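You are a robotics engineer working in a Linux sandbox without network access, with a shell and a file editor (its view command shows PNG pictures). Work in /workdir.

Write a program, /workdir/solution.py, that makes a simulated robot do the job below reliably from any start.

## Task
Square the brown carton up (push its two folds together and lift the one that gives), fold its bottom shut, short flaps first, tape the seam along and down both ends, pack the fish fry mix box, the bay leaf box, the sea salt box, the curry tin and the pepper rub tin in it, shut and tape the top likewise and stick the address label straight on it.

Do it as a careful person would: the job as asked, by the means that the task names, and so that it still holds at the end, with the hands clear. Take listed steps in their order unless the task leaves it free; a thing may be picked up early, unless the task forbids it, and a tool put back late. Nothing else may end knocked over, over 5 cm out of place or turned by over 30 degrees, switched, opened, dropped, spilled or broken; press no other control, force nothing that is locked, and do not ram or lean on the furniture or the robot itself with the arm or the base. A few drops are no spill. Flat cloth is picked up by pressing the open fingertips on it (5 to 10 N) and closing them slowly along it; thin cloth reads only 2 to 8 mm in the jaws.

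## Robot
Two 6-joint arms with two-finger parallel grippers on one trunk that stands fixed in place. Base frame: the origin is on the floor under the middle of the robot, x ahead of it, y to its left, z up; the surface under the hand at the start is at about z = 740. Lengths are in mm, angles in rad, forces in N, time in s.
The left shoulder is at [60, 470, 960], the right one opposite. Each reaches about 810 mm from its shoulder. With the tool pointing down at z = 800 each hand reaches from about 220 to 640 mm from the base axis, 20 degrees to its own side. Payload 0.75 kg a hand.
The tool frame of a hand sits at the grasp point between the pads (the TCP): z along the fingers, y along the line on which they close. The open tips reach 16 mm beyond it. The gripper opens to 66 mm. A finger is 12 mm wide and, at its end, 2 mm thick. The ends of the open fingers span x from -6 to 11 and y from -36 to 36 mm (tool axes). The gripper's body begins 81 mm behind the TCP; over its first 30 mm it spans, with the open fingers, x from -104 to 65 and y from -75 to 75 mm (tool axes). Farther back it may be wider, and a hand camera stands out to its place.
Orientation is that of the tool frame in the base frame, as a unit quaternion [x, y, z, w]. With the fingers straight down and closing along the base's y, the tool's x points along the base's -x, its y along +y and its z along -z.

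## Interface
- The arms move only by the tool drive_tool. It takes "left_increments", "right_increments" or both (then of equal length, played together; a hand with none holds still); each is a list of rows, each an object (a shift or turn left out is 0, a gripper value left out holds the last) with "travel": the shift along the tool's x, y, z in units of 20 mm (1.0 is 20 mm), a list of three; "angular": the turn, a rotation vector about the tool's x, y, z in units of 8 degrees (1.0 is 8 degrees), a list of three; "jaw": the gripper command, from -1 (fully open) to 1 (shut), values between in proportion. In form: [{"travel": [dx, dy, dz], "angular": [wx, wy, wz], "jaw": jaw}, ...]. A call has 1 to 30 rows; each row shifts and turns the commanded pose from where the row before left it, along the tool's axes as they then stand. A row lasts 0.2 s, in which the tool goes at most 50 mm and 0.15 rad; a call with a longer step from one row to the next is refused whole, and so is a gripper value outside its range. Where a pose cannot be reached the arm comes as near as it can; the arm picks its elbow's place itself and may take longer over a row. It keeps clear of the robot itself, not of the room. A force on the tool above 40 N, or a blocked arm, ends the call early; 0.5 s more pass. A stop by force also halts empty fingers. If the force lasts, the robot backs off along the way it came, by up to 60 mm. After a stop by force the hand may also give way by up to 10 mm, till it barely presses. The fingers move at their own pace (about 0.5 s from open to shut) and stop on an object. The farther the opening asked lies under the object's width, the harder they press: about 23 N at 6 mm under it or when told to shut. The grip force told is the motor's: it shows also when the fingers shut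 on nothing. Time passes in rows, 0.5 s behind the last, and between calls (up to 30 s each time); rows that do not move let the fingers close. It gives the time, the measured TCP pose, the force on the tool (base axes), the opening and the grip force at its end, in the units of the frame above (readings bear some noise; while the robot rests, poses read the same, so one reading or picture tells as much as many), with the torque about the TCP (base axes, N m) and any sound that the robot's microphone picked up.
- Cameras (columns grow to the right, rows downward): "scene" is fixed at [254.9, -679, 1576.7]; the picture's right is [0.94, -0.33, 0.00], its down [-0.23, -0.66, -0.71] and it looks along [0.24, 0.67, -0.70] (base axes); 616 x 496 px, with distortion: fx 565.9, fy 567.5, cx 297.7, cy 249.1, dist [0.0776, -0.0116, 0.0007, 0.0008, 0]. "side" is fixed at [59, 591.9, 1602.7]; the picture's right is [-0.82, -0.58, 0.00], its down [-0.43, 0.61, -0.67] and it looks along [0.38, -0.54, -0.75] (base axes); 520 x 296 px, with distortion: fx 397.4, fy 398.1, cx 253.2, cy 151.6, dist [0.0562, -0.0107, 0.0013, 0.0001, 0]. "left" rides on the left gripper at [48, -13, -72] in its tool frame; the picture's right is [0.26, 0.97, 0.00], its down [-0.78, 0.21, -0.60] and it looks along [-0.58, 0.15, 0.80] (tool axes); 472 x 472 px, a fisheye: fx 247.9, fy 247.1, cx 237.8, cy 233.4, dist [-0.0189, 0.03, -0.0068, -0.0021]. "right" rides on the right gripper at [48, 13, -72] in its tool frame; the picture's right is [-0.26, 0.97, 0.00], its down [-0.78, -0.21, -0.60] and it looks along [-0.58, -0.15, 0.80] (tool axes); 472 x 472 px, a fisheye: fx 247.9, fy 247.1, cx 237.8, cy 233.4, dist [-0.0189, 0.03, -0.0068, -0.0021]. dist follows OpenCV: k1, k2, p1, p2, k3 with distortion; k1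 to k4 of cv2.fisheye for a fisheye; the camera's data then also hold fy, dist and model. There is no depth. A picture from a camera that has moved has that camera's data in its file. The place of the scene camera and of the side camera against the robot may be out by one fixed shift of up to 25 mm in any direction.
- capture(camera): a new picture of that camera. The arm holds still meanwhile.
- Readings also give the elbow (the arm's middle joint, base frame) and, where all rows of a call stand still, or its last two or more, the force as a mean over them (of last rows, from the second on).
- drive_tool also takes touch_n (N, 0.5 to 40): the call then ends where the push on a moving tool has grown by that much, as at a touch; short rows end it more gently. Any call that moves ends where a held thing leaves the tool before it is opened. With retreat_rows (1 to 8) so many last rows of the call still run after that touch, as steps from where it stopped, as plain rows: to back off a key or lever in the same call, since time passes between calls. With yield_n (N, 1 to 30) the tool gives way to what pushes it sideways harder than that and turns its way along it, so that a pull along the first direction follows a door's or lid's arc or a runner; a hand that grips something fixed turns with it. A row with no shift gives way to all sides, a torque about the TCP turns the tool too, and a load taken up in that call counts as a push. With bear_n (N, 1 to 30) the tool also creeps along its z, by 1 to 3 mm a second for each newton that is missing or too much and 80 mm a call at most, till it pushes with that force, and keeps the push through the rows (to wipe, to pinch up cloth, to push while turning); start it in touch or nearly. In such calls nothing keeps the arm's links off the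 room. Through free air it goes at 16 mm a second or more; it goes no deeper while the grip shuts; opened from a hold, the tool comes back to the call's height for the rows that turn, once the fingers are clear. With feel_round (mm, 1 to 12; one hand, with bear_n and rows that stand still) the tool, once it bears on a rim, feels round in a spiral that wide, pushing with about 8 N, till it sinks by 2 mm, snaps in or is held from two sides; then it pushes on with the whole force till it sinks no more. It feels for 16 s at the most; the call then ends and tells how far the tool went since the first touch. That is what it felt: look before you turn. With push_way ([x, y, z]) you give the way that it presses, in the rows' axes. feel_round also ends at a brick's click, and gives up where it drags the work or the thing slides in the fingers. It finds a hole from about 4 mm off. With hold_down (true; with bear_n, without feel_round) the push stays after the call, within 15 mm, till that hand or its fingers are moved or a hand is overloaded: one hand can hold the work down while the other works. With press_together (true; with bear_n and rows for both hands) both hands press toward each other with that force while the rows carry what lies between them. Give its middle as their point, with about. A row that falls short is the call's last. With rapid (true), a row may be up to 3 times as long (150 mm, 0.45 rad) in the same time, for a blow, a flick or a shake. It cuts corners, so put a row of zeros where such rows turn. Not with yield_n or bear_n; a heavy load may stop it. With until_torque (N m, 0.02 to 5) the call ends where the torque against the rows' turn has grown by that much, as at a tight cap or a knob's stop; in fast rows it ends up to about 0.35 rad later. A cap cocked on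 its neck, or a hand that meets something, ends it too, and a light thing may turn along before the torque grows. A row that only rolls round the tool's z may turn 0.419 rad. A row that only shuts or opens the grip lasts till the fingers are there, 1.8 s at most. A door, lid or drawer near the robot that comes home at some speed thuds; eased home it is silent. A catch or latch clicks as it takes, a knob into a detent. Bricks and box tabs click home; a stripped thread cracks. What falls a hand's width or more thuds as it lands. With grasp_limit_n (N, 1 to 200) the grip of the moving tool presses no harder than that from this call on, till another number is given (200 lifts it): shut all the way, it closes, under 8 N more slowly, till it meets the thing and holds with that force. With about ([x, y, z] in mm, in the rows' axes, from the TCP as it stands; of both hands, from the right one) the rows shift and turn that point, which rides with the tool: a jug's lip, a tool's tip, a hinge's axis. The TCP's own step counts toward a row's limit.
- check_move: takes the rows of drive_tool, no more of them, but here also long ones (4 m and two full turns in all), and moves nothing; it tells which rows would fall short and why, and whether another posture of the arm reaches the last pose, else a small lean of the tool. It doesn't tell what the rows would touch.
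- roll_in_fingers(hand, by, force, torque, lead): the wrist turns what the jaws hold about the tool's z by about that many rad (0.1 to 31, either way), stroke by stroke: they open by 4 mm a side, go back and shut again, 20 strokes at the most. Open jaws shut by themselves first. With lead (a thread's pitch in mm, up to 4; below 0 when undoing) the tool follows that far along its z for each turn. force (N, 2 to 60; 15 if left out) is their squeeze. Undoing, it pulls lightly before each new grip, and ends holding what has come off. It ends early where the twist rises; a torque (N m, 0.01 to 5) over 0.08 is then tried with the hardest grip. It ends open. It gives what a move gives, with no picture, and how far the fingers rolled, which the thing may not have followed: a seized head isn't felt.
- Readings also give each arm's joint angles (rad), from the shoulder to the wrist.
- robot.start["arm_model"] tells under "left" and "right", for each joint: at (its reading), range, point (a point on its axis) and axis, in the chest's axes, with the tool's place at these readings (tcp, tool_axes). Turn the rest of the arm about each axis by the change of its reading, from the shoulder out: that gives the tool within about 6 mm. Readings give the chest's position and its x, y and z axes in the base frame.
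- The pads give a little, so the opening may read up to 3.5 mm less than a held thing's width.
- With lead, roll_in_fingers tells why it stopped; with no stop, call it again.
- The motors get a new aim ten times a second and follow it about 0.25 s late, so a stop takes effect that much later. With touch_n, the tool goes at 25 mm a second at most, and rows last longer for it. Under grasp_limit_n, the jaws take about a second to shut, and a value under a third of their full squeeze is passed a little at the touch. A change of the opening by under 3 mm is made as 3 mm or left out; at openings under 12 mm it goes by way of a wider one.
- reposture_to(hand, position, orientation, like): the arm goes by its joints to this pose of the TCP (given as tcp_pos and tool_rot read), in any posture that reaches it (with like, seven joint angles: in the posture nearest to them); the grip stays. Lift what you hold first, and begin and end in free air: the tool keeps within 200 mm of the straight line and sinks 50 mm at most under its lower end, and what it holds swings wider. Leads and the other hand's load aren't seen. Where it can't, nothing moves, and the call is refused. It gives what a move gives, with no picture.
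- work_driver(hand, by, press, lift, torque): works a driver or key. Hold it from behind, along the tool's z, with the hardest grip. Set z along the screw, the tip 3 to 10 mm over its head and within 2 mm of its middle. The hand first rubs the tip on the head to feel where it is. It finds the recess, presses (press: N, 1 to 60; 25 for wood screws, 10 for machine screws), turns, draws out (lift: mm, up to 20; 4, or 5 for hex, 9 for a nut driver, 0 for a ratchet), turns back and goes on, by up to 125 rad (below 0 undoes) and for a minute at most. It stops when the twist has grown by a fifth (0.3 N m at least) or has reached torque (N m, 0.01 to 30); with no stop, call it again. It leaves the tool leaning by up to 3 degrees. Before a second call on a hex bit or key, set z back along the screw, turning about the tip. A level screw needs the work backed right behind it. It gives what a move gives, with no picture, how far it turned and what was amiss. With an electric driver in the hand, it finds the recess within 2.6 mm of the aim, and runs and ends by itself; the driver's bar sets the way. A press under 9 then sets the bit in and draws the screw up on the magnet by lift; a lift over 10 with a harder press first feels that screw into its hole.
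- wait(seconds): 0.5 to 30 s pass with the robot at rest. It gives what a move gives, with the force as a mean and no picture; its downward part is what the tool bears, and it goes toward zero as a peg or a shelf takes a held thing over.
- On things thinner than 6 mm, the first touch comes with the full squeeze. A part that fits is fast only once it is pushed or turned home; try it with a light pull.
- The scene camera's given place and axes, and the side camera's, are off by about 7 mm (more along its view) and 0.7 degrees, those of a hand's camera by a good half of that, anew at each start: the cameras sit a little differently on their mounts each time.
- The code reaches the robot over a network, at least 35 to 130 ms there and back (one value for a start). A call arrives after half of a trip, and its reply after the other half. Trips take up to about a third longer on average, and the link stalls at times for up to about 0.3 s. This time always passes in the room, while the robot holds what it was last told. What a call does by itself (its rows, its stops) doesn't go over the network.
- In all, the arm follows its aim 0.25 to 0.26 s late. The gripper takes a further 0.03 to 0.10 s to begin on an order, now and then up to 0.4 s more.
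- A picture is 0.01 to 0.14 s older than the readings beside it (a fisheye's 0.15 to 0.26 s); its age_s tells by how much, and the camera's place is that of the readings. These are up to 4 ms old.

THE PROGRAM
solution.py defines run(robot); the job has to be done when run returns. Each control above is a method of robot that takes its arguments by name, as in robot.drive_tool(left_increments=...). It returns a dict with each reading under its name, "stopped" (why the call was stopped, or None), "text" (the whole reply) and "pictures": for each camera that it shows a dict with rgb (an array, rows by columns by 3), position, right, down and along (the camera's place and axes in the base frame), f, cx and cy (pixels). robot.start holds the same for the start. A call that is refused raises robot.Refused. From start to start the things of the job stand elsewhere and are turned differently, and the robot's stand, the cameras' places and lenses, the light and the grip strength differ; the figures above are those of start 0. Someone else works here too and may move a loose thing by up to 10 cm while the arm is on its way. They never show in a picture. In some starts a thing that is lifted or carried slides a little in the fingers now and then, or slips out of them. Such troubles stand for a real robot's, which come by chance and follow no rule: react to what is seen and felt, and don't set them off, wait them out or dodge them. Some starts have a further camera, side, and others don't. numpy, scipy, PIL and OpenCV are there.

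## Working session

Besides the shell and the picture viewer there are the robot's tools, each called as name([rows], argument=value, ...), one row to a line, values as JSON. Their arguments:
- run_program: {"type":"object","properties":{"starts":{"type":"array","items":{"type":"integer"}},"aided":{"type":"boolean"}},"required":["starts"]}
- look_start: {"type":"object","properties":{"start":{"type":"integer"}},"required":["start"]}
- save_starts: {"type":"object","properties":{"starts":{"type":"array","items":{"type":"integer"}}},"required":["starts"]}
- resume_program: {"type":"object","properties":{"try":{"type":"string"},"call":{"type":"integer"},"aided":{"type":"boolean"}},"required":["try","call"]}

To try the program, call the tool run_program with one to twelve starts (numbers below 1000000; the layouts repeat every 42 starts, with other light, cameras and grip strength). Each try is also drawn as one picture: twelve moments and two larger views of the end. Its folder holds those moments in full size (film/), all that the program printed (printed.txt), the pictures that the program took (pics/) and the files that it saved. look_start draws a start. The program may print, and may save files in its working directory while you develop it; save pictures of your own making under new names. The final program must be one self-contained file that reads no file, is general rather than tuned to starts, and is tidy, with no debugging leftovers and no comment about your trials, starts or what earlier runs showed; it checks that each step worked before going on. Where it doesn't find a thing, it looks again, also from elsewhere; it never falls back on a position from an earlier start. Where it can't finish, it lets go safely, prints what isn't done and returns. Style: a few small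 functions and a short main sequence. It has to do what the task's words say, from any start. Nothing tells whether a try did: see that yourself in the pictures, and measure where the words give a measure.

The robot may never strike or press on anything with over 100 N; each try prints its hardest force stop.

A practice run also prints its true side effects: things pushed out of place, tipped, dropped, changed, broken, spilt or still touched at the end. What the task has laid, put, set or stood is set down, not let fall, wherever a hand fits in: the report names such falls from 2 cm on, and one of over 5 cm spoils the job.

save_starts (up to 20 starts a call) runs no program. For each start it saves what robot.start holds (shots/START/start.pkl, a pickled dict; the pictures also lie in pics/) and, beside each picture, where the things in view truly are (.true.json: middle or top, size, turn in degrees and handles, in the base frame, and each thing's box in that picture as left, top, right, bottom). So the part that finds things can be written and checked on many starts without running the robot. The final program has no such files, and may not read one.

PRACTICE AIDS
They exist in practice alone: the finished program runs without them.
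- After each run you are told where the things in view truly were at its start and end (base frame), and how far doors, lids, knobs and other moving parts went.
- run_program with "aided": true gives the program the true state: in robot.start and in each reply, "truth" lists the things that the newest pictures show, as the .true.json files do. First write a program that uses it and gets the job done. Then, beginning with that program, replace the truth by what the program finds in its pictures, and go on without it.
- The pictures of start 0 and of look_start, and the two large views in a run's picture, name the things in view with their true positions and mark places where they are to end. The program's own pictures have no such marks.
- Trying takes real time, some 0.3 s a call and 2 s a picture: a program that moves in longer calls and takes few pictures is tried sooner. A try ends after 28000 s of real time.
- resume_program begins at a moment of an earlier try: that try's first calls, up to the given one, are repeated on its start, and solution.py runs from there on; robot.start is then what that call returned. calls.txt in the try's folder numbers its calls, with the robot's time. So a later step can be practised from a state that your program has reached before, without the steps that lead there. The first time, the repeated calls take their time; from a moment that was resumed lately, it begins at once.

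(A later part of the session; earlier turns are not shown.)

View /workdir/v/ends.png

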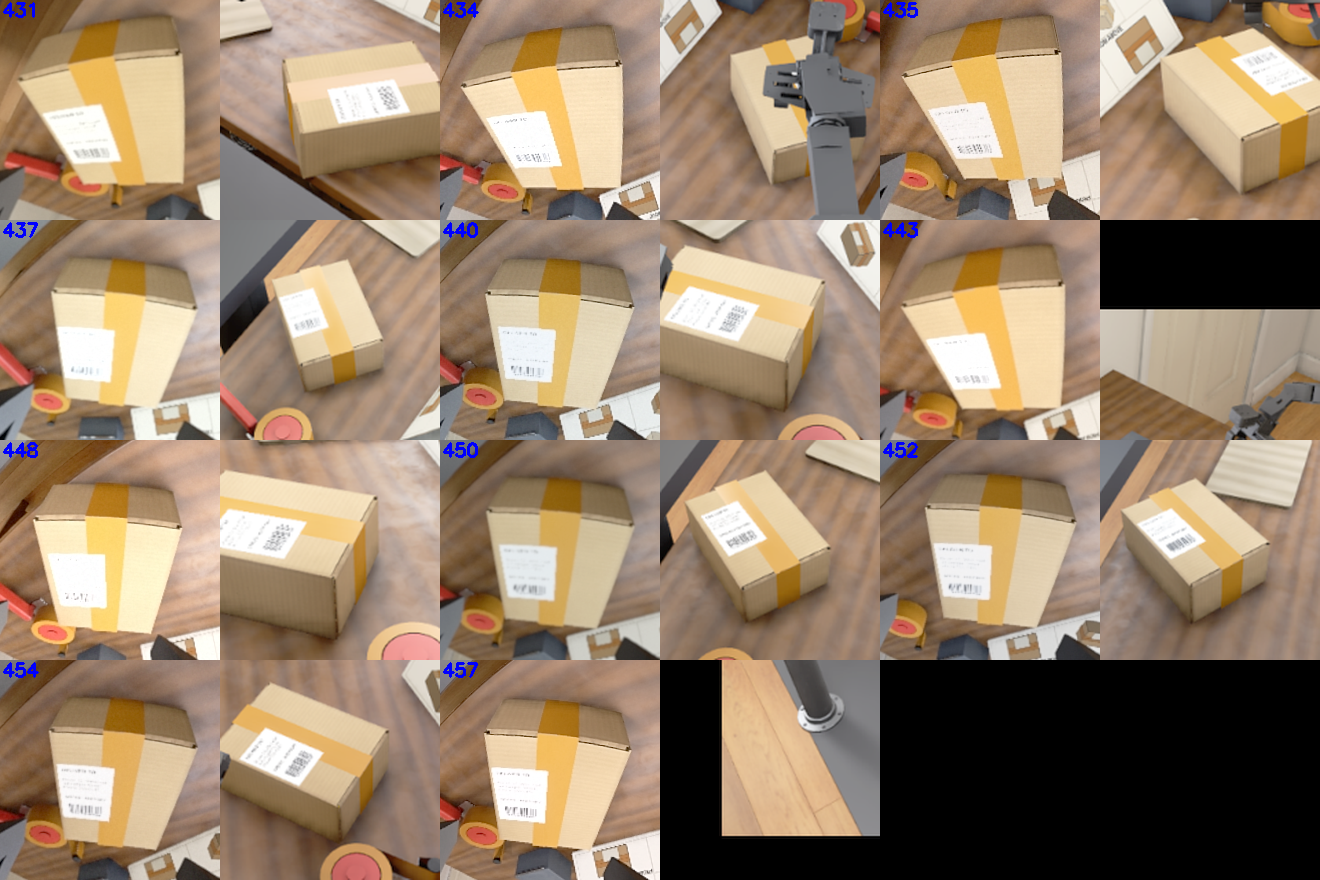

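View /workdir/v/bottoms.png

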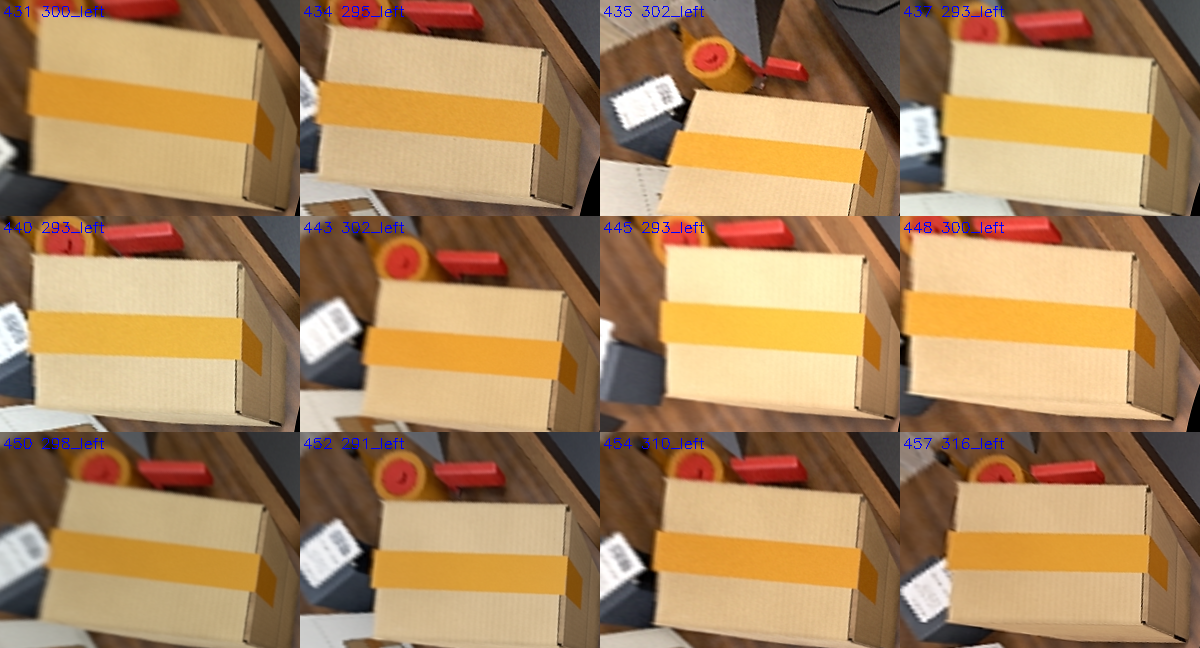

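run_program(starts=[463,466,469,471,475,481,487,489,497,502], aided=false)

```text
start 463: the program ran to its end; ended at 1052 s after 701 calls; force stops 0; side effects: none; picture: runs/139_start463/film.png
truly, at the start (base frame, mm): brown carton middle [468.0, 17.0, 742.0], turned -91.0 degrees; fish fry mix box middle [564.0, 276.0, 772.0], turned -136.0 degrees; brown carton inside top [423.0, 18.0, 828.0], turned -91.0 degrees; bay leaf box middle [537.0, 384.0, 767.0], turned -136.0 degrees; sea salt box middle [396.0, 388.0, 769.0], turned -136.0 degrees; curry tin middle [457.0, 315.0, 772.0], turned -139.0 degrees; pepper rub tin middle [476.0, 457.0, 772.0], turned -139.0 degrees; address label middle [678.0, -419.0, 815.0], turned -72.0 degrees; brown carton front bottom flap middle [374.0, 18.0, 742.0], turned to 0.0 degrees (shut 90.0, open 0.0); brown carton left bottom flap middle [378.0, 53.0, 749.0], turned to 0.0 degrees (shut 90.0, open 0.0); brown carton back bottom flap middle [372.0, -152.0, 752.0], turned to 0.0 degrees (shut 90.0, open 0.0); brown carton left wall middle [468.0, 52.0, 749.0], turned to 2.0 degrees (shut 90.0, open 0.0); brown carton right bottom flap middle [376.0, -187.0, 745.0], turned to -0.0 degrees (shut 90.0, open 0.0); brown carton back wall middle [466.0, -153.0, 752.0], turned to 178.0 degrees (shut 90.0, open 0.0); brown carton right wall middle [466.0, -188.0, 745.0], turned to 2.0 degrees (shut 90.0, open 0.0); brown carton left top flap middle [558.0, 51.0, 749.0], turned to 0.0 degrees (shut 90.0, open 0.0)
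truly, at the end (base frame, mm): brown carton middle [451.0, -34.0, 792.0], turned -41.0 degrees; fish fry mix box middle [406.0, -154.0, 767.0], turned 138.0 degrees; brown carton inside top [394.0, -100.0, 748.0], turned -41.0 degrees; bay leaf box middle [372.0, -22.0, 762.0], turned -42.0 degrees; sea salt box middle [324.0, -82.0, 765.0], turned 142.0 degrees; curry tin middle [482.0, -118.0, 767.0], turned 133.0 degrees; pepper rub tin middle [432.0, -71.0, 763.0], turned -70.0 degrees; address label middle [362.0, -123.0, 846.0], turned 51.0 degrees; brown carton left top flap middle [335.0, -49.0, 839.0], turned to 89.9 degrees (shut 90.0, open 0.0); brown carton left wall middle [302.0, -21.0, 792.0], turned to 89.7 degrees (shut 90.0, open 0.0); brown carton back top flap middle [366.0, -133.0, 843.0], turned to 90.1 degrees (shut 90.0, open 0.0); brown carton front top flap middle [423.0, -66.0, 843.0], turned to 90.2 degrees (shut 90.0, open 0.0); brown carton back wall middle [338.0, -166.0, 792.0], turned to 90.3 degrees (shut 90.0, open 0.0); brown carton right top flap middle [454.0, -151.0, 839.0], turned to 89.9 degrees (shut 90.0, open 0.0); brown carton left bottom flap middle [335.0, -49.0, 745.0], turned to 89.7 degrees (shut 90.0, open 0.0); brown carton back bottom flap middle [366.0, -133.0, 742.0], turned to 90.0 degrees (shut 90.0, open 0.0)
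truly, parts that move: brown carton front bottom flap turns from 90 (shut) to 0 (open) degrees: 0 at the start, 0 to 90.3 on the way, 90 at the end; brown carton left bottom flap turns from 90 (shut) to 0 (open) degrees: 0 at the start, 0 to 90 on the way, 89.7 at the end; brown carton back bottom flap turns from 90 (shut) to 0 (open) degrees: 0 at the start, 0 to 90.3 on the way, 90 at the end; brown carton left wall turns from 90 (shut) to 0 (open) degrees: 2 at the start, 2 to 135 on the way, 89.7 at the end; brown carton right bottom flap turns from 90 (shut) to 0 (open) degrees: -0 at the start, -0 to 90 on the way, 89.7 at the end; brown carton back wall turns from 90 (shut) to 0 (open) degrees: 178 at the start, 45 to 178 on the way, 90.3 at the end; brown carton right wall turns from 90 (shut) to 0 (open) degrees: 2 at the start, 2 to 135 on the way, 89.7 at the end; brown carton left top flap turns from 90 (shut) to 0 (open) degrees: 0 at the start, -0.6 to 90 on the way, 89.9 at the end
The carton is packed, taped and labelled.

start 466: the program ran to its end; ended at 1014 s after 694 calls; force stops 0; side effects: none; picture: runs/139_start466/film.png
truly, at the start (base frame, mm): brown carton middle [445.0, 55.0, 742.0], turned -90.0 degrees; fish fry mix box middle [417.0, 334.0, 772.0], turned -177.0 degrees; brown carton inside top [400.0, 55.0, 828.0], turned -90.0 degrees; bay leaf box middle [467.0, 434.0, 767.0], turned -177.0 degrees; sea salt box middle [364.0, 529.0, 769.0], turned -177.0 degrees; curry tin middle [362.0, 434.0, 772.0], turned -180.0 degrees; pepper rub tin middle [469.0, 529.0, 772.0], turned -180.0 degrees; address label middle [689.0, -330.0, 815.0], turned -90.0 degrees; seasoning board middle [417.0, 429.0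, 746.0], turned -180.0 degrees; brown carton back bottom flap middle [351.0, -115.0, 752.0], turned to 0.0 degrees (shut 90.0, open 0.0); brown carton front bottom flap middle [351.0, 55.0, 742.0], turned to 0.0 degrees (shut 90.0, open 0.0); brown carton left bottom flap middle [355.0, 90.0, 749.0], turned to 0.0 degrees (shut 90.0, open 0.0); brown carton right bottom flap middle [355.0, -150.0, 745.0], turned to -0.0 degrees (shut 90.0, open 0.0); brown carton back wall middle [445.0, -115.0, 752.0], turned to 178.0 degrees (shut 90.0, open 0.0); brown carton left wall middle [445.0, 90.0, 749.0], turned to 2.0 degrees (shut 90.0, open 0.0); brown carton right wall middle [445.0, -150.0, 745.0], turned to 2.0 degrees (shut 90.0, open 0.0)
truly, at the end (base frame, mm): brown carton middle [452.0, -36.0, 792.0], turned -39.0 degrees; fish fry mix box middle [413.0, -156.0, 767.0], turned -40.0 degrees; brown carton inside top [397.0, -103.0, 748.0], turned -39.0 degrees; bay leaf box middle [368.0, -26.0, 762.0], turned 139.0 degrees; sea salt box middle [327.0, -85.0, 765.0], turned 142.0 degrees; curry tin middle [432.0, -71.0, 763.0], turned -103.0 degrees; pepper rub tin middle [482.0, -115.0, 767.0], turned -132.0 degrees; address label middle [367.0, -130.0, 845.0], turned 51.0 degrees; brown carton left top flap middle [336.0, -54.0, 839.0], turned to 89.9 degrees (shut 90.0, open 0.0); brown carton left wall middle [303.0, -27.0, 792.0], turned to 89.6 degrees (shut 90.0, open 0.0); brown carton back top flap middle [370.0, -138.0, 843.0], turned to 90.0 degrees (shut 90.0, open 0.0); brown carton front top flap middle [424.0, -69.0, 843.0], turned to 90.2 degrees (shut 90.0, open 0.0); brown carton back wall middle [343.0, -172.0, 792.0], turned to 90.4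 degrees (shut 90.0, open 0.0); brown carton right top flap middle [458.0, -153.0, 839.0], turned to 89.9 degrees (shut 90.0, open 0.0); brown carton left bottom flap middle [336.0, -54.0, 745.0], turned to 89.7 degrees (shut 90.0, open 0.0); brown carton back bottom flap middle [370.0, -138.0, 742.0], turned to 90.0 degrees (shut 90.0, open 0.0)
truly, parts that move: brown carton back bottom flap turns from 90 (shut) to 0 (open) degrees: 0 at the start, 0 to 90.3 on the way, 90 at the end; brown carton front bottom flap turns from 90 (shut) to 0 (open) degrees: 0 at the start, 0 to 90.3 on the way, 90 at the end; brown carton left bottom flap turns from 90 (shut) to 0 (open) degrees: 0 at the start, 0 to 90 on the way, 89.7 at the end; brown carton right bottom flap turns from 90 (shut) to 0 (open) degrees: -0 at the start, -0 to 90 on the way, 89.7 at the end; brown carton back wall turns from 90 (shut) to 0 (open) degrees: 178 at the start, 45 to 178 on the way, 90.4 at the end; brown carton left wall turns from 90 (shut) to 0 (open) degrees: 2 at the start, 2 to 135 on the way, 89.6 at the end; brown carton right wall turns from 90 (shut) to 0 (open) degrees: 2 at the start, 2 to 135 on the way, 89.6 at the end; brown carton left top flap turns from 90 (shut) to 0 (open) degrees: 0 at the start, -1 to 90 on the way, 89.9 at the end
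The carton is packed, taped and labelled.

start 469: the program ran to its end; ended at 1097 s after 731 calls; force stops 0; side effects: none; picture: runs/139_start469/film.png
truly, at the start (base frame, mm): brown carton middle [432.0, 47.0, 742.0], turned -105.0 degrees; fish fry mix box middle [500.0, 342.0, 772.0], turned 103.0 degrees; brown carton inside top [389.0, 58.0, 828.0], turned -105.0 degrees; bay leaf box middle [607.0, 311.0, 767.0], turned 103.0 degrees; sea salt box middle [682.0, 429.0, 769.0], turned 103.0 degrees; curry tin middle [589.0, 414.0, 772.0], turned 100.0 degrees; pepper rub tin middle [701.0, 325.0, 772.0], turned 100.0 degrees; address label middle [753.0, -397.0, 815.0], turned -80.0 degrees; brown carton back bottom flap middle [299.0, -94.0, 752.0], turned to 0.0 degrees (shut 90.0, open 0.0); brown carton back wall middle [389.0, -118.0, 752.0], turned to 178.0 degrees (shut 90.0, open 0.0); brown carton front bottom flap middle [342.0, 71.0, 742.0], turned to 0.0 degrees (shut 90.0, open 0.0); brown carton left bottom flap middle [354.0, 104.0, 749.0], turned to 0.0 degrees (shut 90.0, open 0.0); brown carton left wall middle [441.0, 81.0, 749.0], turned to 2.0 degrees (shut 90.0, open 0.0); brown carton back top flap middle [480.0, -141.0, 752.0], turned to 0.0 degrees (shut 90.0, open 0.0); brown carton front top flap middle [523.0, 23.0, 742.0], turned to 0.0 degrees (shut 90.0, open 0.0); brown carton left top flap middle [528.0, 58.0, 749.0], turned to 0.0 degrees (shut 90.0, open 0.0)
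truly, at the end (base frame, mm): brown carton middle [454.0, -36.0, 792.0], turned -40.0 degrees; fish fry mix box middle [421.0, -159.0, 767.0], turned 139.0 degrees; brown carton inside top [398.0, -103.0, 748.0], turned -40.0 degrees; bay leaf box middle [380.0, -28.0, 762.0], turned -42.0 degrees; sea salt box middle [335.0, -90.0, 765.0], turned -40.0 degrees; curry tin middle [438.0, -73.0, 765.0], turned 36.0 degrees; pepper rub tin middle [486.0, -117.0, 767.0], turned 80.0 degrees; address label middle [365.0, -134.0, 845.0], turned 51.0 degrees; brown carton left top flap middle [338.0, -53.0, 839.0], turned to 89.9 degrees (shut 90.0, open 0.0); brown carton left wall middle [304.0, -25.0, 792.0], turned to 89.7 degrees (shut 90.0, open 0.0); brown carton front top flap middle [426.0, -69.0, 843.0], turned to 90.2 degrees (shut 90.0, open 0.0); brown carton back top flap middle [370.0, -137.0, 843.0], turned to 90.1 degrees (shut 90.0, open 0.0); brown carton back wall middle [343.0, -170.0, 792.0], turned to 90.3 degrees (shut 90.0, open 0.0); brown carton right top flap middle [458.0, -154.0, 839.0], turned to 89.9 degrees (shut 90.0, open 0.0); brown carton left bottom flap middle [338.0, -53.0, 745.0], turned to 89.7 degrees (shut 90.0, open 0.0); red tape gun middle [432.0, -391.0, 769.0], turned 6.0 degrees
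truly, parts that move: brown carton back bottom flap turns from 90 (shut) to 0 (open) degrees: 0 at the start, 0 to 90.3 on the way, 90 at the end; brown carton back wall turns from 90 (shut) to 0 (open) degrees: 178 at the start, 45.1 to 178 on the way, 90.3 at the end; brown carton front bottom flap turns from 90 (shut) to 0 (open) degrees: 0 at the start, 0 to 90.3 on the way, 90 at the end; brown carton left bottom flap turns from 90 (shut) to 0 (open) degrees: 0 at the start, 0 to 90 on the way, 89.7 at the end; brown carton left wall turns from 90 (shut) to 0 (open) degrees: 2 at the start, 2 to 134.9 on the way, 89.7 at the end; brown carton back top flap turns from 90 (shut) to 0 (open) degrees: 0 at the start, -0.7 to 90.3 on the way, 90.1 at the end; brown carton front top flap turns from 90 (shut) to 0 (open) degrees: 0 at the start, -2.6 to 90.3 on the way, 90.2 at the end; brown carton left top flap turns from 90 (shut) to 0 (open) degrees: 0 at the start, -0.8 to 90 on the way, 89.9 at the end
Trouble in packing item 2: the curry tin is not where it was seen
The carton is packed, taped and labelled.

start 471: the program ran to its end; ended at 1118 s after 723 calls; force stops 0; side effects: none; picture: runs/139_start471/film.png
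truly, at the start (base frame, mm): brown carton middle [426.0, 13.0, 742.0], turned -98.0 degrees; fish fry mix box middle [358.0, 376.0, 772.0], turned 78.0 degrees; brown carton inside top [382.0, 19.0, 828.0], turned -98.0 degrees; bay leaf box middle [443.0, 303.0, 767.0], turned 78.0 degrees; sea salt box middle [561.0, 379.0, 769.0], turned 78.0 degrees; curry tin middle [469.0, 405.0, 772.0], turned 75.0 degrees; pepper rub tin middle [534.0, 277.0, 772.0], turned 75.0 degrees; address label middle [702.0, -318.0, 815.0], turned -95.0 degrees; brown carton front bottom flap middle [333.0, 26.0, 742.0], turned to 0.0 degrees (shut 90.0, open 0.0); brown carton left bottom flap middle [342.0, 60.0, 749.0], turned to 0.0 degrees (shut 90.0, open 0.0); brown carton back bottom flap middle [309.0, -142.0, 752.0], turned to 0.0 degrees (shut 90.0, open 0.0); brown carton left wall middle [431.0, 48.0, 749.0], turned to 2.0 degrees (shut 90.0, open 0.0); brown carton back wall middle [402.0, -155.0, 752.0], turned to 178.0 degrees (shut 90.0, open 0.0); brown carton front top flap middle [519.0, 0.0, 742.0], turned to 0.0 degrees (shut 90.0, open 0.0); brown carton left top flap middle [520.0, 35.0, 749.0], turned to 0.0 degrees (shut 90.0, open 0.0); brown carton back top flap middle [495.0, -168.0, 752.0], turned to 0.0 degrees (shut 90.0, open 0.0)
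truly, at the end (base frame, mm): brown carton middle [452.0, -40.0, 792.0], turned -40.0 degrees; fish fry mix box middle [405.0, -162.0, 767.0], turned -43.0 degrees; brown carton inside top [396.0, -106.0, 748.0], turned -40.0 degrees; bay leaf box middle [372.0, -32.0, 762.0], turned 138.0 degrees; sea salt box middle [324.0, -89.0, 765.0], turned 140.0 degrees; curry tin middle [431.0, -74.0, 763.0], turned -26.0 degrees; pepper rub tin middle [481.0, -122.0, 767.0], turned 5.0 degrees; address label middle [371.0, -137.0, 845.0], turned 50.0 degrees; brown carton left top flap middle [336.0, -56.0, 839.0], turned to 89.9 degrees (shut 90.0, open 0.0); brown carton left wall middle [303.0, -28.0, 792.0], turned to 89.5 degrees (shut 90.0, open 0.0); brown carton front top flap middle [424.0, -73.0, 843.0], turned to 90.2 degrees (shut 90.0, open 0.0); brown carton back top flap middle [368.0, -141.0, 843.0], turned to 89.9 degrees (shut 90.0, open 0.0); brown carton back wall middle [340.0, -174.0, 792.0], turned to 90.5 degrees (shut 90.0, open 0.0); brown carton right top flap middle [456.0, -158.0, 839.0], turned to 89.9 degrees (shut 90.0, open 0.0); brown carton left bottom flap middle [336.0, -56.0, 745.0], turned to 89.7 degrees (shut 90.0, open 0.0); red tape gun middle [444.0, -385.0, 769.0], turned 2.0 degrees
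truly, parts that move: brown carton front bottom flap turns from 90 (shut) to 0 (open) degrees: 0 at the start, 0 to 90.3 on the way, 90 at the end; brown carton left bottom flap turns from 90 (shut) to 0 (open) degrees: 0 at the start, 0 to 90 on the way, 89.7 at the end; brown carton back bottom flap turns from 90 (shut) to 0 (open) degrees: 0 at the start, 0 to 90.3 on the way, 90 at the end; brown carton left wall turns from 90 (shut) to 0 (open) degrees: 2 at the start, 2 to 135 on the way, 89.5 at the end; brown carton back wall turns from 90 (shut) to 0 (open) degrees: 178 at the start, 45 to 178 on the way, 90.5 at the end; brown carton front top flap turns from 90 (shut) to 0 (open) degrees: 0 at the start, -4.4 to 90.3 on the way, 90.2 at the end; brown carton left top flap turns from 90 (shut) to 0 (open) degrees: 0 at the start, -0.9 to 90 on the way, 89.9 at the end; brown carton back top flap turns from 90 (shut) to 0 (open) degrees: 0 at the start, -0.9 to 90.3 on the way, 89.9 at the end
Trouble in packing item 2: the curry tin is not where it was seen
The carton is packed, taped and labelled.

start 475: the program ran to its end; ended at 346 s after 225 calls; force stops 0; side effects: none; picture: runs/139_start475/film.png
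truly, at the start (base frame, mm): brown carton middle [395.0, -95.0, 742.0], turned -90.0 degrees; fish fry mix box middle [457.0, 200.0, 772.0], turned 161.0 degrees; brown carton inside top [350.0, -95.0, 828.0], turned -90.0 degrees; bay leaf box middle [540.0, 274.0, 767.0], turned 161.0 degrees; sea salt box middle [479.0, 401.0, 769.0], turned 161.0 degrees; curry tin middle [443.0, 313.0, 772.0], turned 158.0 degrees; pepper rub tin middle [577.0, 362.0, 772.0], turned 158.0 degrees; address label middle [639.0, -480.0, 815.0], turned -90.0 degrees; brown carton left bottom flap middle [305.0, -60.0, 749.0], turned to 0.0 degrees (shut 90.0, open 0.0); brown carton left wall middle [395.0, -60.0, 749.0], turned to 2.0 degrees (shut 90.0, open 0.0); brown carton front bottom flap middle [301.0, -95.0, 742.0], turned to 0.0 degrees (shut 90.0, open 0.0); brown carton left top flap middle [485.0, -60.0, 749.0], turned to 0.0 degrees (shut 90.0, open 0.0); seasoning board middle [492.0, 288.0, 746.0], turned 158.0 degrees; brown carton front top flap middle [489.0, -95.0, 742.0], turned to 0.0 degrees (shut 90.0, open 0.0); brown carton back bottom flap middle [301.0, -265.0, 752.0], turned to 0.0 degrees (shut 90.0, open 0.0); brown carton back wall middle [395.0, -265.0, 752.0], turned to 178.0 degrees (shut 90.0, open 0.0)
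truly, at the end (base frame, mm): brown carton middle [395.0, -95.0, 742.0], turned -90.0 degrees; fish fry mix box middle [457.0, 200.0, 772.0], turned 161.0 degrees; brown carton inside top [350.0, -95.0, 828.0], turned -90.0 degrees; bay leaf box middle [540.0, 274.0, 767.0], turned 161.0 degrees; sea salt box middle [479.0, 401.0, 769.0], turned 161.0 degrees; curry tin middle [443.0, 313.0, 772.0], turned 158.0 degrees; pepper rub tin middle [577.0, 362.0, 772.0], turned 158.0 degrees; address label middle [639.0, -480.0, 815.0], turned -90.0 degrees; brown carton back bottom flap middle [301.0, -265.0, 752.0], turned to 0.0 degrees (shut 90.0, open 0.0); brown carton back wall middle [395.0, -265.0, 752.0], turned to 178.0 degrees (shut 90.0, open 0.0); red tape gun middle [410.0, -500.0, 769.0], turned 0.0 degrees; brown carton back top flap middle [489.0, -265.0, 752.0], turned to 0.0 degrees (shut 90.0, open 0.0); seasoning board middle [492.0, 288.0, 746.0], turned 158.0 degrees; brown carton left bottom flap middle [305.0, -60.0, 749.0], turned to 0.0 degrees (shut 90.0, open 0.0); brown carton left wall middle [395.0, -60.0, 749.0], turned to 2.0 degrees (shut 90.0, open 0.0); brown carton front bottom flap middle [301.0, -95.0, 742.0], turned to 0.0 degrees (shut 90.0, open 0.0)
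truly, parts that move: brown carton left bottom flap turns from 90 (shut) to 0 (open) degrees: 0 at the start, 0 to 0 on the way, 0 at the end; brown carton left wall turns from 90 (shut) to 0 (open) degrees: 2 at the start, 2 to 2 on the way, 2 at the end; brown carton front bottom flap turns from 90 (shut) to 0 (open) degrees: 0 at the start, 0 to 0 on the way, 0 at the end; brown carton left top flap turns from 90 (shut) to 0 (open) degrees: 0 at the start, 0 to 0 on the way, 0 at the end; brown carton front top flap turns from 90 (shut) to 0 (open) degrees: 0 at the start, 0 to 0 on the way, 0 at the end; brown carton back bottom flap turns from 90 (shut) to 0 (open) degrees: 0 at the start, 0 to 0 on the way, 0 at the end; brown carton back wall turns from 90 (shut) to 0 (open) degrees: 178 at the start, 178 to 178 on the way, 178 at the end; brown carton back top flap turns from 90 (shut) to 0 (open) degrees: 0 at the start, 0 to 0 on the way, 0 at the end
Trouble in looking round: the views of the flat carton do not agree
Trouble in looking round: the views of the flat carton do not agree
Trouble in looking round: the views of the flat carton do not agree
Trouble in looking round: the views of the flat carton do not agree
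Trouble in looking round: the views of the flat carton do not agree
Not done: looking round, squaring the carton up, folding the short bottom flaps, folding the long bottom flaps, taping the bottom, turning the carton over, packing item 1, packing item 2, packing item 3, packing item 4, packing item 5, folding the short top flaps, folding the long top flaps, taping the top, sticking the label on, putting the tape gun back, checking the label

start 481: the program ran to its end; ended at 1083 s after 736 calls; force stops 0; side effects: none; picture: runs/139_start481/film.png
truly, at the start (base frame, mm): brown carton middle [343.0, 149.0, 742.0], turned -67.0 degrees; fish fry mix box middle [622.0, 418.0, 772.0], turned -88.0 degrees; brown carton inside top [302.0, 131.0, 828.0], turned -67.0 degrees; bay leaf box middle [523.0, 469.0, 767.0], turned -88.0 degrees; sea salt box middle [426.0, 368.0, 769.0], turned -88.0 degrees; curry tin middle [521.0, 364.0, 772.0], turned -91.0 degrees; pepper rub tin middle [428.0, 473.0, 772.0], turned -91.0 degrees; address label middle [651.0, -309.0, 815.0], turned -94.0 degrees; brown carton back bottom flap middle [324.0, -44.0, 752.0], turned to 0.0 degrees (shut 90.0, open 0.0); brown carton front bottom flap middle [257.0, 112.0, 742.0], turned to 0.0 degrees (shut 90.0, open 0.0); brown carton left bottom flap middle [247.0, 146.0, 749.0], turned to 0.0 degrees (shut 90.0, open 0.0); brown carton back wall middle [411.0, -7.0, 752.0], turned to 178.0 degrees (shut 90.0, open 0.0); brown carton left wall middle [330.0, 181.0, 749.0], turned to 2.0 degrees (shut 90.0, open 0.0); brown carton back top flap middle [497.0, 30.0, 752.0], turned to 0.0 degrees (shut 90.0, open 0.0); brown carton front top flap middle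 [430.0, 186.0, 742.0], turned to 0.0 degrees (shut 90.0, open 0.0); brown carton left top flap middle [412.0, 217.0, 749.0], turned to 0.0 degrees (shut 90.0, open 0.0)
truly, at the end (base frame, mm): brown carton middle [455.0, 60.0, 792.0], turned -40.0 degrees; fish fry mix box middle [416.0, -59.0, 767.0], turned -42.0 degrees; brown carton inside top [399.0, -7.0, 748.0], turned -40.0 degrees; bay leaf box middle [376.0, 69.0, 762.0], turned 141.0 degrees; sea salt box middle [334.0, 8.0, 765.0], turned -39.0 degrees; curry tin middle [482.0, -21.0, 767.0], turned 168.0 degrees; pepper rub tin middle [437.0, 25.0, 763.0], turned 125.0 degrees; address label middle [370.0, -30.0, 845.0], turned 50.0 degrees; brown carton left top flap middle [339.0, 43.0, 839.0], turned to 89.9 degrees (shut 90.0, open 0.0); brown carton left wall middle [305.0, 71.0, 792.0], turned to 89.8 degrees (shut 90.0, open 0.0); brown carton back top flap middle [371.0, -41.0, 843.0], turned to 90.0 degrees (shut 90.0, open 0.0); brown carton front top flap middle [427.0, 27.0, 843.0], turned to 90.1 degrees (shut 90.0, open 0.0); brown carton back wall middle [344.0, -74.0, 792.0], turned to 90.2 degrees (shut 90.0, open 0.0); brown carton right top flap middle [460.0, -57.0, 839.0], turned to 89.9 degrees (shut 90.0, open 0.0); brown carton left bottom flap middle [339.0, 43.0, 745.0], turned to 89.7 degrees (shut 90.0, open 0.0); red tape gun middle [427.0, -268.0, 769.0], turned 12.0 degrees
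truly, parts that move: brown carton back bottom flap turns from 90 (shut) to 0 (open) degrees: 0 at the start, 0 to 90.3 on the way, 90 at the end; brown carton front bottom flap turns from 90 (shut) to 0 (open) degrees: 0 at the start, 0 to 90.3 on the way, 90 at the end; brown carton left bottom flap turns from 90 (shut) to 0 (open) degrees: 0 at the start, 0 to 90 on the way, 89.7 at the end; brown carton back wall turns from 90 (shut) to 0 (open) degrees: 178 at the start, 45 to 178 on the way, 90.2 at the end; brown carton left wall turns from 90 (shut) to 0 (open) degrees: 2 at the start, 2 to 135 on the way, 89.8 at the end; brown carton back top flap turns from 90 (shut) to 0 (open) degrees: 0 at the start, -0.1 to 90.3 on the way, 90 at the end; brown carton front top flap turns from 90 (shut) to 0 (open) degrees: 0 at the start, -4.5 to 90.3 on the way, 90.1 at the end; brown carton left top flap turns from 90 (shut) to 0 (open) degrees: 0 at the start, -0.7 to 90 on the way, 89.9 at the end
Trouble in packing item 2: the pepper rub tin is not where it was seen
The carton is packed, taped and labelled.

start 487: the program ran to its end; ended at 1104 s after 717 calls; force stops 0; side effects: none; picture: runs/139_start487/film.png
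truly, at the start (base frame, mm): brown carton middle [440.0, -21.0, 742.0], turned -78.0 degrees; fish fry mix box middle [458.0, 225.0, 772.0], turned 170.0 degrees; brown carton inside top [397.0, -30.0, 828.0], turned -78.0 degrees; bay leaf box middle [530.0, 311.0, 767.0], turned 170.0 degrees; sea salt box middle [451.0, 427.0, 769.0], turned 170.0 degrees; curry tin middle [427.0, 335.0, 772.0], turned 167.0 degrees; pepper rub tin middle [553.0, 404.0, 772.0], turned 167.0 degrees; address label middle [731.0, -414.0, 815.0], turned -56.0 degrees; brown carton left bottom flap middle [345.0, -6.0, 749.0], turned to 0.0 degrees (shut 90.0, open 0.0); brown carton front bottom flap middle [349.0, -41.0, 742.0], turned to 0.0 degrees (shut 90.0, open 0.0); brown carton left wall middle [433.0, 14.0, 749.0], turned to 2.0 degrees (shut 90.0, open 0.0); brown carton back bottom flap middle [385.0, -207.0, 752.0], turned to 0.0 degrees (shut 90.0, open 0.0); brown carton left top flap middle [521.0, 33.0, 749.0], turned to 0.0 degrees (shut 90.0, open 0.0); brown carton front top flap middle [532.0, -1.0, 742.0], turned to 0.0 degrees (shut 90.0, open 0.0); brown carton back wall middle [477.0, -187.0, 752.0], turned to 178.0 degrees (shut 90.0, open 0.0); brown carton back top flap middle [568.0, -167.0, 752.0], turned to 0.0 degrees (shut 90.0, open 0.0)
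truly, at the end (base frame, mm): brown carton middle [446.0, -43.0, 792.0], turned -40.0 degrees; fish fry mix box middle [405.0, -161.0, 767.0], turned 138.0 degrees; brown carton inside top [391.0, -110.0, 748.0], turned -40.0 degrees; bay leaf box middle [368.0, -32.0, 762.0], turned 136.0 degrees; sea salt box middle [319.0, -89.0, 765.0], turned 140.0 degrees; curry tin middle [430.0, -76.0, 763.0], turned -95.0 degrees; pepper rub tin middle [477.0, -125.0, 767.0], turned 60.0 degrees; address label middle [356.0, -141.0, 845.0], turned 51.0 degrees; brown carton left top flap middle [330.0, -60.0, 839.0], turned to 89.9 degrees (shut 90.0, open 0.0); brown carton left wall middle [297.0, -32.0, 792.0], turned to 89.6 degrees (shut 90.0, open 0.0); brown carton back top flap middle [363.0, -144.0, 843.0], turned to 90.0 degrees (shut 90.0, open 0.0); brown carton front top flap middle [418.0, -76.0, 843.0], turned to 90.2 degrees (shut 90.0, open 0.0); brown carton back wall middle [336.0, -177.0, 792.0], turned to 90.4 degrees (shut 90.0, open 0.0); brown carton right top flap middle [451.0, -161.0, 839.0], turned to 89.9 degrees (shut 90.0, open 0.0); brown carton left bottom flap middle [330.0, -60.0, 745.0], turned to 89.7 degrees (shut 90.0, open 0.0); brown carton back bottom flap middle [363.0, -144.0, 742.0], turned to 90.0 degrees (shut 90.0, open 0.0)
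truly, parts that move: brown carton left bottom flap turns from 90 (shut) to 0 (open) degrees: 0 at the start, 0 to 90 on the way, 89.7 at the end; brown carton front bottom flap turns from 90 (shut) to 0 (open) degrees: 0 at the start, 0 to 90.3 on the way, 90 at the end; brown carton left wall turns from 90 (shut) to 0 (open) degrees: 2 at the start, 2 to 135 on the way, 89.6 at the end; brown carton back bottom flap turns from 90 (shut) to 0 (open) degrees: 0 at the start, 0 to 90.3 on the way, 90 at the end; brown carton left top flap turns from 90 (shut) to 0 (open) degrees: 0 at the start, -0.9 to 90 on the way, 89.9 at the end; brown carton front top flap turns from 90 (shut) to 0 (open) degrees: 0 at the start, -4.5 to 90.3 on the way, 90.2 at the end; brown carton back wall turns from 90 (shut) to 0 (open) degrees: 178 at the start, 45 to 178 on the way, 90.4 at the end; brown carton back top flap turns from 90 (shut) to 0 (open) degrees: 0 at the start, -0.1 to 90.3 on the way, 90 at the end
Trouble in packing item 2: stopped in row 4 (left hand): the held thing left the tool; the commanded pose is now the measured one
The carton is packed, taped and labelled.

start 489: the program ran to its end; ended at 1014 s after 693 calls; force stops 0; side effects: none; picture: runs/139_start489/film.png
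truly, at the start (base frame, mm): brown carton middle [395.0, -45.0, 742.0], turned -90.0 degrees; fish fry mix box middle [375.0, 275.0, 772.0], turned 136.0 degrees; brown carton inside top [350.0, -45.0, 828.0], turned -90.0 degrees; bay leaf box middle [482.0, 306.0, 767.0], turned 136.0 degrees; sea salt box middle [483.0, 446.0, 769.0], turned 136.0 degrees; curry tin middle [411.0, 383.0, 772.0], turned 133.0 degrees; pepper rub tin middle [554.0, 368.0, 772.0], turned 133.0 degrees; address label middle [639.0, -430.0, 815.0], turned -90.0 degrees; seasoning board middle [445.0, 339.0, 746.0], turned 133.0 degrees; brown carton left bottom flap middle [305.0, -10.0, 749.0], turned to 0.0 degrees (shut 90.0, open 0.0); brown carton front bottom flap middle [301.0, -45.0, 742.0], turned to 0.0 degrees (shut 90.0, open 0.0); brown carton left wall middle [395.0, -10.0, 749.0], turned to 2.0 degrees (shut 90.0, open 0.0); brown carton back bottom flap middle [301.0, -215.0, 752.0], turned to 0.0 degrees (shut 90.0, open 0.0); brown carton back wall middle [395.0, -215.0, 752.0], turned to 178.0 degrees (shut 90.0, open 0.0); brown carton left top flap middle [485.0, -10.0, 749.0], turned to 0.0 degrees (shut 90.0, open 0.0); brown carton front top flap middle [489.0, -45.0, 742.0], turned to 0.0 degrees (shut 90.0, open 0.0)
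truly, at the end (base frame, mm): brown carton middle [453.0, -39.0, 792.0], turned -39.0 degrees; fish fry mix box middle [416.0, -158.0, 767.0], turned 142.0 degrees; brown carton inside top [398.0, -107.0, 748.0], turned -39.0 degrees; bay leaf box middle [374.0, -27.0, 762.0], turned 138.0 degrees; sea salt box middle [330.0, -92.0, 765.0], turned 142.0 degrees; curry tin middle [437.0, -79.0, 765.0], turned -139.0 degrees; pepper rub tin middle [488.0, -125.0, 767.0], turned 38.0 degrees; address label middle [362.0, -131.0, 845.0], turned 52.0 degrees; brown carton left top flap middle [338.0, -57.0, 839.0], turned to 89.9 degrees (shut 90.0, open 0.0); brown carton left wall middle [304.0, -30.0, 792.0], turned to 89.7 degrees (shut 90.0, open 0.0); brown carton back top flap middle [371.0, -141.0, 843.0], turned to 90.0 degrees (shut 90.0, open 0.0); brown carton front top flap middle [426.0, -73.0, 843.0], turned to 90.2 degrees (shut 90.0, open 0.0); brown carton back wall middle [344.0, -175.0, 792.0], turned to 90.3 degrees (shut 90.0, open 0.0); brown carton right top flap middle [460.0, -156.0, 839.0], turned to 89.9 degrees (shut 90.0, open 0.0); brown carton left bottom flap middle [338.0, -57.0, 745.0], turned to 89.7 degrees (shut 90.0, open 0.0); red tape gun middle [411.0, -437.0, 769.0], turned 0.0 degrees
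truly, parts that move: brown carton left bottom flap turns from 90 (shut) to 0 (open) degrees: 0 at the start, 0 to 90 on the way, 89.7 at the end; brown carton front bottom flap turns from 90 (shut) to 0 (open) degrees: 0 at the start, 0 to 90.3 on the way, 90 at the end; brown carton left wall turns from 90 (shut) to 0 (open) degrees: 2 at the start, 2 to 135 on the way, 89.7 at the end; brown carton back bottom flap turns from 90 (shut) to 0 (open) degrees: 0 at the start, 0 to 90.3 on the way, 90 at the end; brown carton back wall turns from 90 (shut) to 0 (open) degrees: 178 at the start, 45 to 178 on the way, 90.3 at the end; brown carton left top flap turns from 90 (shut) to 0 (open) degrees: 0 at the start, -0.9 to 90 on the way, 89.9 at the end; brown carton front top flap turns from 90 (shut) to 0 (open) degrees: 0 at the start, -2.6 to 90.3 on the way, 90.2 at the end; brown carton back top flap turns from 90 (shut) to 0 (open) degrees: 0 at the start, -1.2 to 90.3 on the way, 90 at the end
The carton is packed, taped and labelled.

start 497: the program ran to its end; ended at 1051 s after 695 calls; force stops 0; side effects: none; picture: runs/139_start497/film.png
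truly, at the start (base frame, mm): brown carton middle [462.0, -91.0, 742.0], turned -98.0 degrees; fish fry mix box middle [448.0, 285.0, 772.0], turned 79.0 degrees; brown carton inside top [418.0, -85.0, 828.0], turned -98.0 degrees; bay leaf box middle [533.0, 212.0, 767.0], turned 79.0 degrees; sea salt box middle [650.0, 290.0, 769.0], turned 79.0 degrees; curry tin middle [558.0, 314.0, 772.0], turned 76.0 degrees; pepper rub tin middle [625.0, 188.0, 772.0], turned 76.0 degrees; address label middle [756.0, -441.0, 815.0], turned -92.0 degrees; brown carton left bottom flap middle [377.0, -44.0, 749.0], turned to 0.0 degrees (shut 90.0, open 0.0); brown carton front bottom flap middle [369.0, -78.0, 742.0], turned to 0.0 degrees (shut 90.0, open 0.0); brown carton back bottom flap middle [345.0, -246.0, 752.0], turned to 0.0 degrees (shut 90.0, open 0.0); brown carton left wall middle [467.0, -56.0, 749.0], turned to 2.0 degrees (shut 90.0, open 0.0); brown carton right bottom flap middle [344.0, -282.0, 745.0], turned to -0.0 degrees (shut 90.0, open 0.0); brown carton back wall middle [438.0, -259.0, 752.0], turned to 178.0 degrees (shut 90.0, open 0.0); brown carton right wall middle [433.0, -294.0, 745.0], turned to 2.0 degrees (shut 90.0, open 0.0); brown carton left top flap middle [556.0, -69.0, 749.0], turned to 0.0 degrees (shut 90.0, open 0.0)
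truly, at the end (base frame, mm): brown carton middle [455.0, -31.0, 792.0], turned -39.0 degrees; fish fry mix box middle [412.0, -152.0, 767.0], turned 140.0 degrees; brown carton inside top [400.0, -98.0, 748.0], turned -39.0 degrees; bay leaf box middle [380.0, -25.0, 762.0], turned -40.0 degrees; sea salt box middle [333.0, -81.0, 765.0], turned -39.0 degrees; curry tin middle [435.0, -69.0, 763.0], turned 52.0 degrees; pepper rub tin middle [479.0, -110.0, 767.0], turned 79.0 degrees; address label middle [366.0, -125.0, 846.0], turned 53.0 degrees; brown carton left top flap middle [339.0, -49.0, 839.0], turned to 89.9 degrees (shut 90.0, open 0.0); brown carton left wall middle [305.0, -22.0, 792.0], turned to 89.9 degrees (shut 90.0, open 0.0); brown carton back top flap middle [373.0, -132.0, 843.0], turned to 90.0 degrees (shut 90.0, open 0.0); brown carton front top flap middle [428.0, -64.0, 843.0], turned to 90.2 degrees (shut 90.0, open 0.0); brown carton back wall middle [346.0, -166.0, 792.0], turned to 90.1 degrees (shut 90.0, open 0.0); brown carton right top flap middle [461.0, -148.0, 839.0], turned to 89.9 degrees (shut 90.0, open 0.0); brown carton left bottom flap middle [339.0, -49.0, 745.0], turned to 89.7 degrees (shut 90.0, open 0.0); brown carton back bottom flap middle [373.0, -132.0, 742.0], turned to 90.0 degrees (shut 90.0, open 0.0)
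truly, parts that move: brown carton left bottom flap turns from 90 (shut) to 0 (open) degrees: 0 at the start, 0 to 91.4 on the way, 89.7 at the end; brown carton front bottom flap turns from 90 (shut) to 0 (open) degrees: 0 at the start, 0 to 90.3 on the way, 90 at the end; brown carton back bottom flap turns from 90 (shut) to 0 (open) degrees: 0 at the start, -0.3 to 90.3 on the way, 90 at the end; brown carton left wall turns from 90 (shut) to 0 (open) degrees: 2 at the start, 2 to 134.7 on the way, 89.9 at the end; brown carton right bottom flap turns from 90 (shut) to 0 (open) degrees: -0 at the start, -0 to 90 on the way, 89.7 at the end; brown carton back wall turns from 90 (shut) to 0 (open) degrees: 178 at the start, 45.3 to 178 on the way, 90.1 at the end; brown carton right wall turns from 90 (shut) to 0 (open) degrees: 2 at the start, 2 to 134.7 on the way, 89.9 at the end; brown carton left top flap turns from 90 (shut) to 0 (open) degrees: 0 at the start, -1.4 to 90 on the way, 89.9 at the end
The carton is packed, taped and labelled.

start 502: the program ran to its end; ended at 1064 s after 709 calls; force stops 0; side effects: none; picture: runs/139_start502/film.png
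truly, at the start (base frame, mm): brown carton middle [460.0, -2.0, 742.0], turned -91.0 degrees; fish fry mix box middle [550.0, 394.0, 772.0], turned -29.0 degrees; brown carton inside top [416.0, -1.0, 828.0], turned -91.0 degrees; bay leaf box middle [454.0, 336.0, 767.0], turned -29.0 degrees; sea salt box middle [490.0, 201.0, 769.0], turned -29.0 degrees; curry tin middle [543.0, 280.0, 772.0], turned -32.0 degrees; pepper rub tin middle [402.0, 257.0, 772.0], turned -32.0 degrees; address label middle [740.0, -424.0, 815.0], turned -63.0 degrees; brown carton front bottom flap middle [367.0, 0.0, 742.0], turned to 0.0 degrees (shut 90.0, open 0.0); brown carton left bottom flap middle [371.0, 35.0, 749.0], turned to 0.0 degrees (shut 90.0, open 0.0); brown carton back bottom flap middle [363.0, -170.0, 752.0], turned to 0.0 degrees (shut 90.0, open 0.0); seasoning board middle [499.0, 314.0, 746.0], turned -32.0 degrees; brown carton left wall middle [461.0, 33.0, 749.0], turned to 2.0 degrees (shut 90.0, open 0.0); brown carton back wall middle [457.0, -172.0, 752.0], turned to 178.0 degrees (shut 90.0, open 0.0); brown carton right bottom flap middle [366.0, -205.0, 745.0], turned to -0.0 degrees (shut 90.0, open 0.0); brown carton right wall middle [456.0, -208.0, 745.0], turned to 2.0 degrees (shut 90.0, open 0.0)
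truly, at the end (base frame, mm): brown carton middle [443.0, -33.0, 792.0], turned -39.0 degrees; fish fry mix box middle [405.0, -158.0, 767.0], turned -40.0 degrees; brown carton inside top [388.0, -100.0, 748.0], turned -39.0 degrees; bay leaf box middle [365.0, -28.0, 762.0], turned -41.0 degrees; curry tin middle [469.0, -116.0, 767.0], turned -101.0 degrees; pepper rub tin middle [426.0, -71.0, 765.0], turned 74.0 degrees; address label middle [359.0, -126.0, 845.0], turned 51.0 degrees; brown carton left top flap middle [329.0, -50.0, 839.0], turned to 89.9 degrees (shut 90.0, open 0.0); brown carton left wall middle [295.0, -24.0, 792.0], turned to 88.8 degrees (shut 90.0, open 0.0); brown carton back top flap middle [363.0, -136.0, 843.0], turned to 90.0 degrees (shut 90.0, open 0.0); brown carton front top flap middle [415.0, -66.0, 843.0], turned to 90.2 degrees (shut 90.0, open 0.0); brown carton back wall middle [335.0, -169.0, 792.0], turned to 91.2 degrees (shut 90.0, open 0.0); brown carton right top flap middle [449.0, -152.0, 839.0], turned to 89.9 degrees (shut 90.0, open 0.0); brown carton left bottom flap middle [329.0, -50.0, 745.0], turned to 89.7 degrees (shut 90.0, open 0.0); brown carton back bottom flap middle [363.0, -136.0, 742.0], turned to 90.0 degrees (shut 90.0, open 0.0); brown carton front bottom flap middle [415.0, -66.0, 742.0], turned to 90.0 degrees (shut 90.0, open 0.0)
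truly, parts that move: brown carton front bottom flap turns from 90 (shut) to 0 (open) degrees: 0 at the start, 0 to 90.3 on the way, 90 at the end; brown carton left bottom flap turns from 90 (shut) to 0 (open) degrees: 0 at the start, 0 to 90 on the way, 89.7 at the end; brown carton back bottom flap turns from 90 (shut) to 0 (open) degrees: 0 at the start, 0 to 90.3 on the way, 90 at the end; brown carton left wall turns from 90 (shut) to 0 (open) degrees: 2 at the start, 2 to 135 on the way, 88.8 at the end; brown carton back wall turns from 90 (shut) to 0 (open) degrees: 178 at the start, 45 to 178 on the way, 91.2 at the end; brown carton right bottom flap turns from 90 (shut) to 0 (open) degrees: -0 at the start, -0 to 90 on the way, 89.7 at the end; brown carton right wall turns from 90 (shut) to 0 (open) degrees: 2 at the start, 2 to 135 on the way, 88.8 at the end; brown carton back top flap turns from 90 (shut) to 0 (open) degrees: 0 at the start, -0.5 to 90.3 on the way, 90 at the end
The carton is packed, taped and labelled.
```

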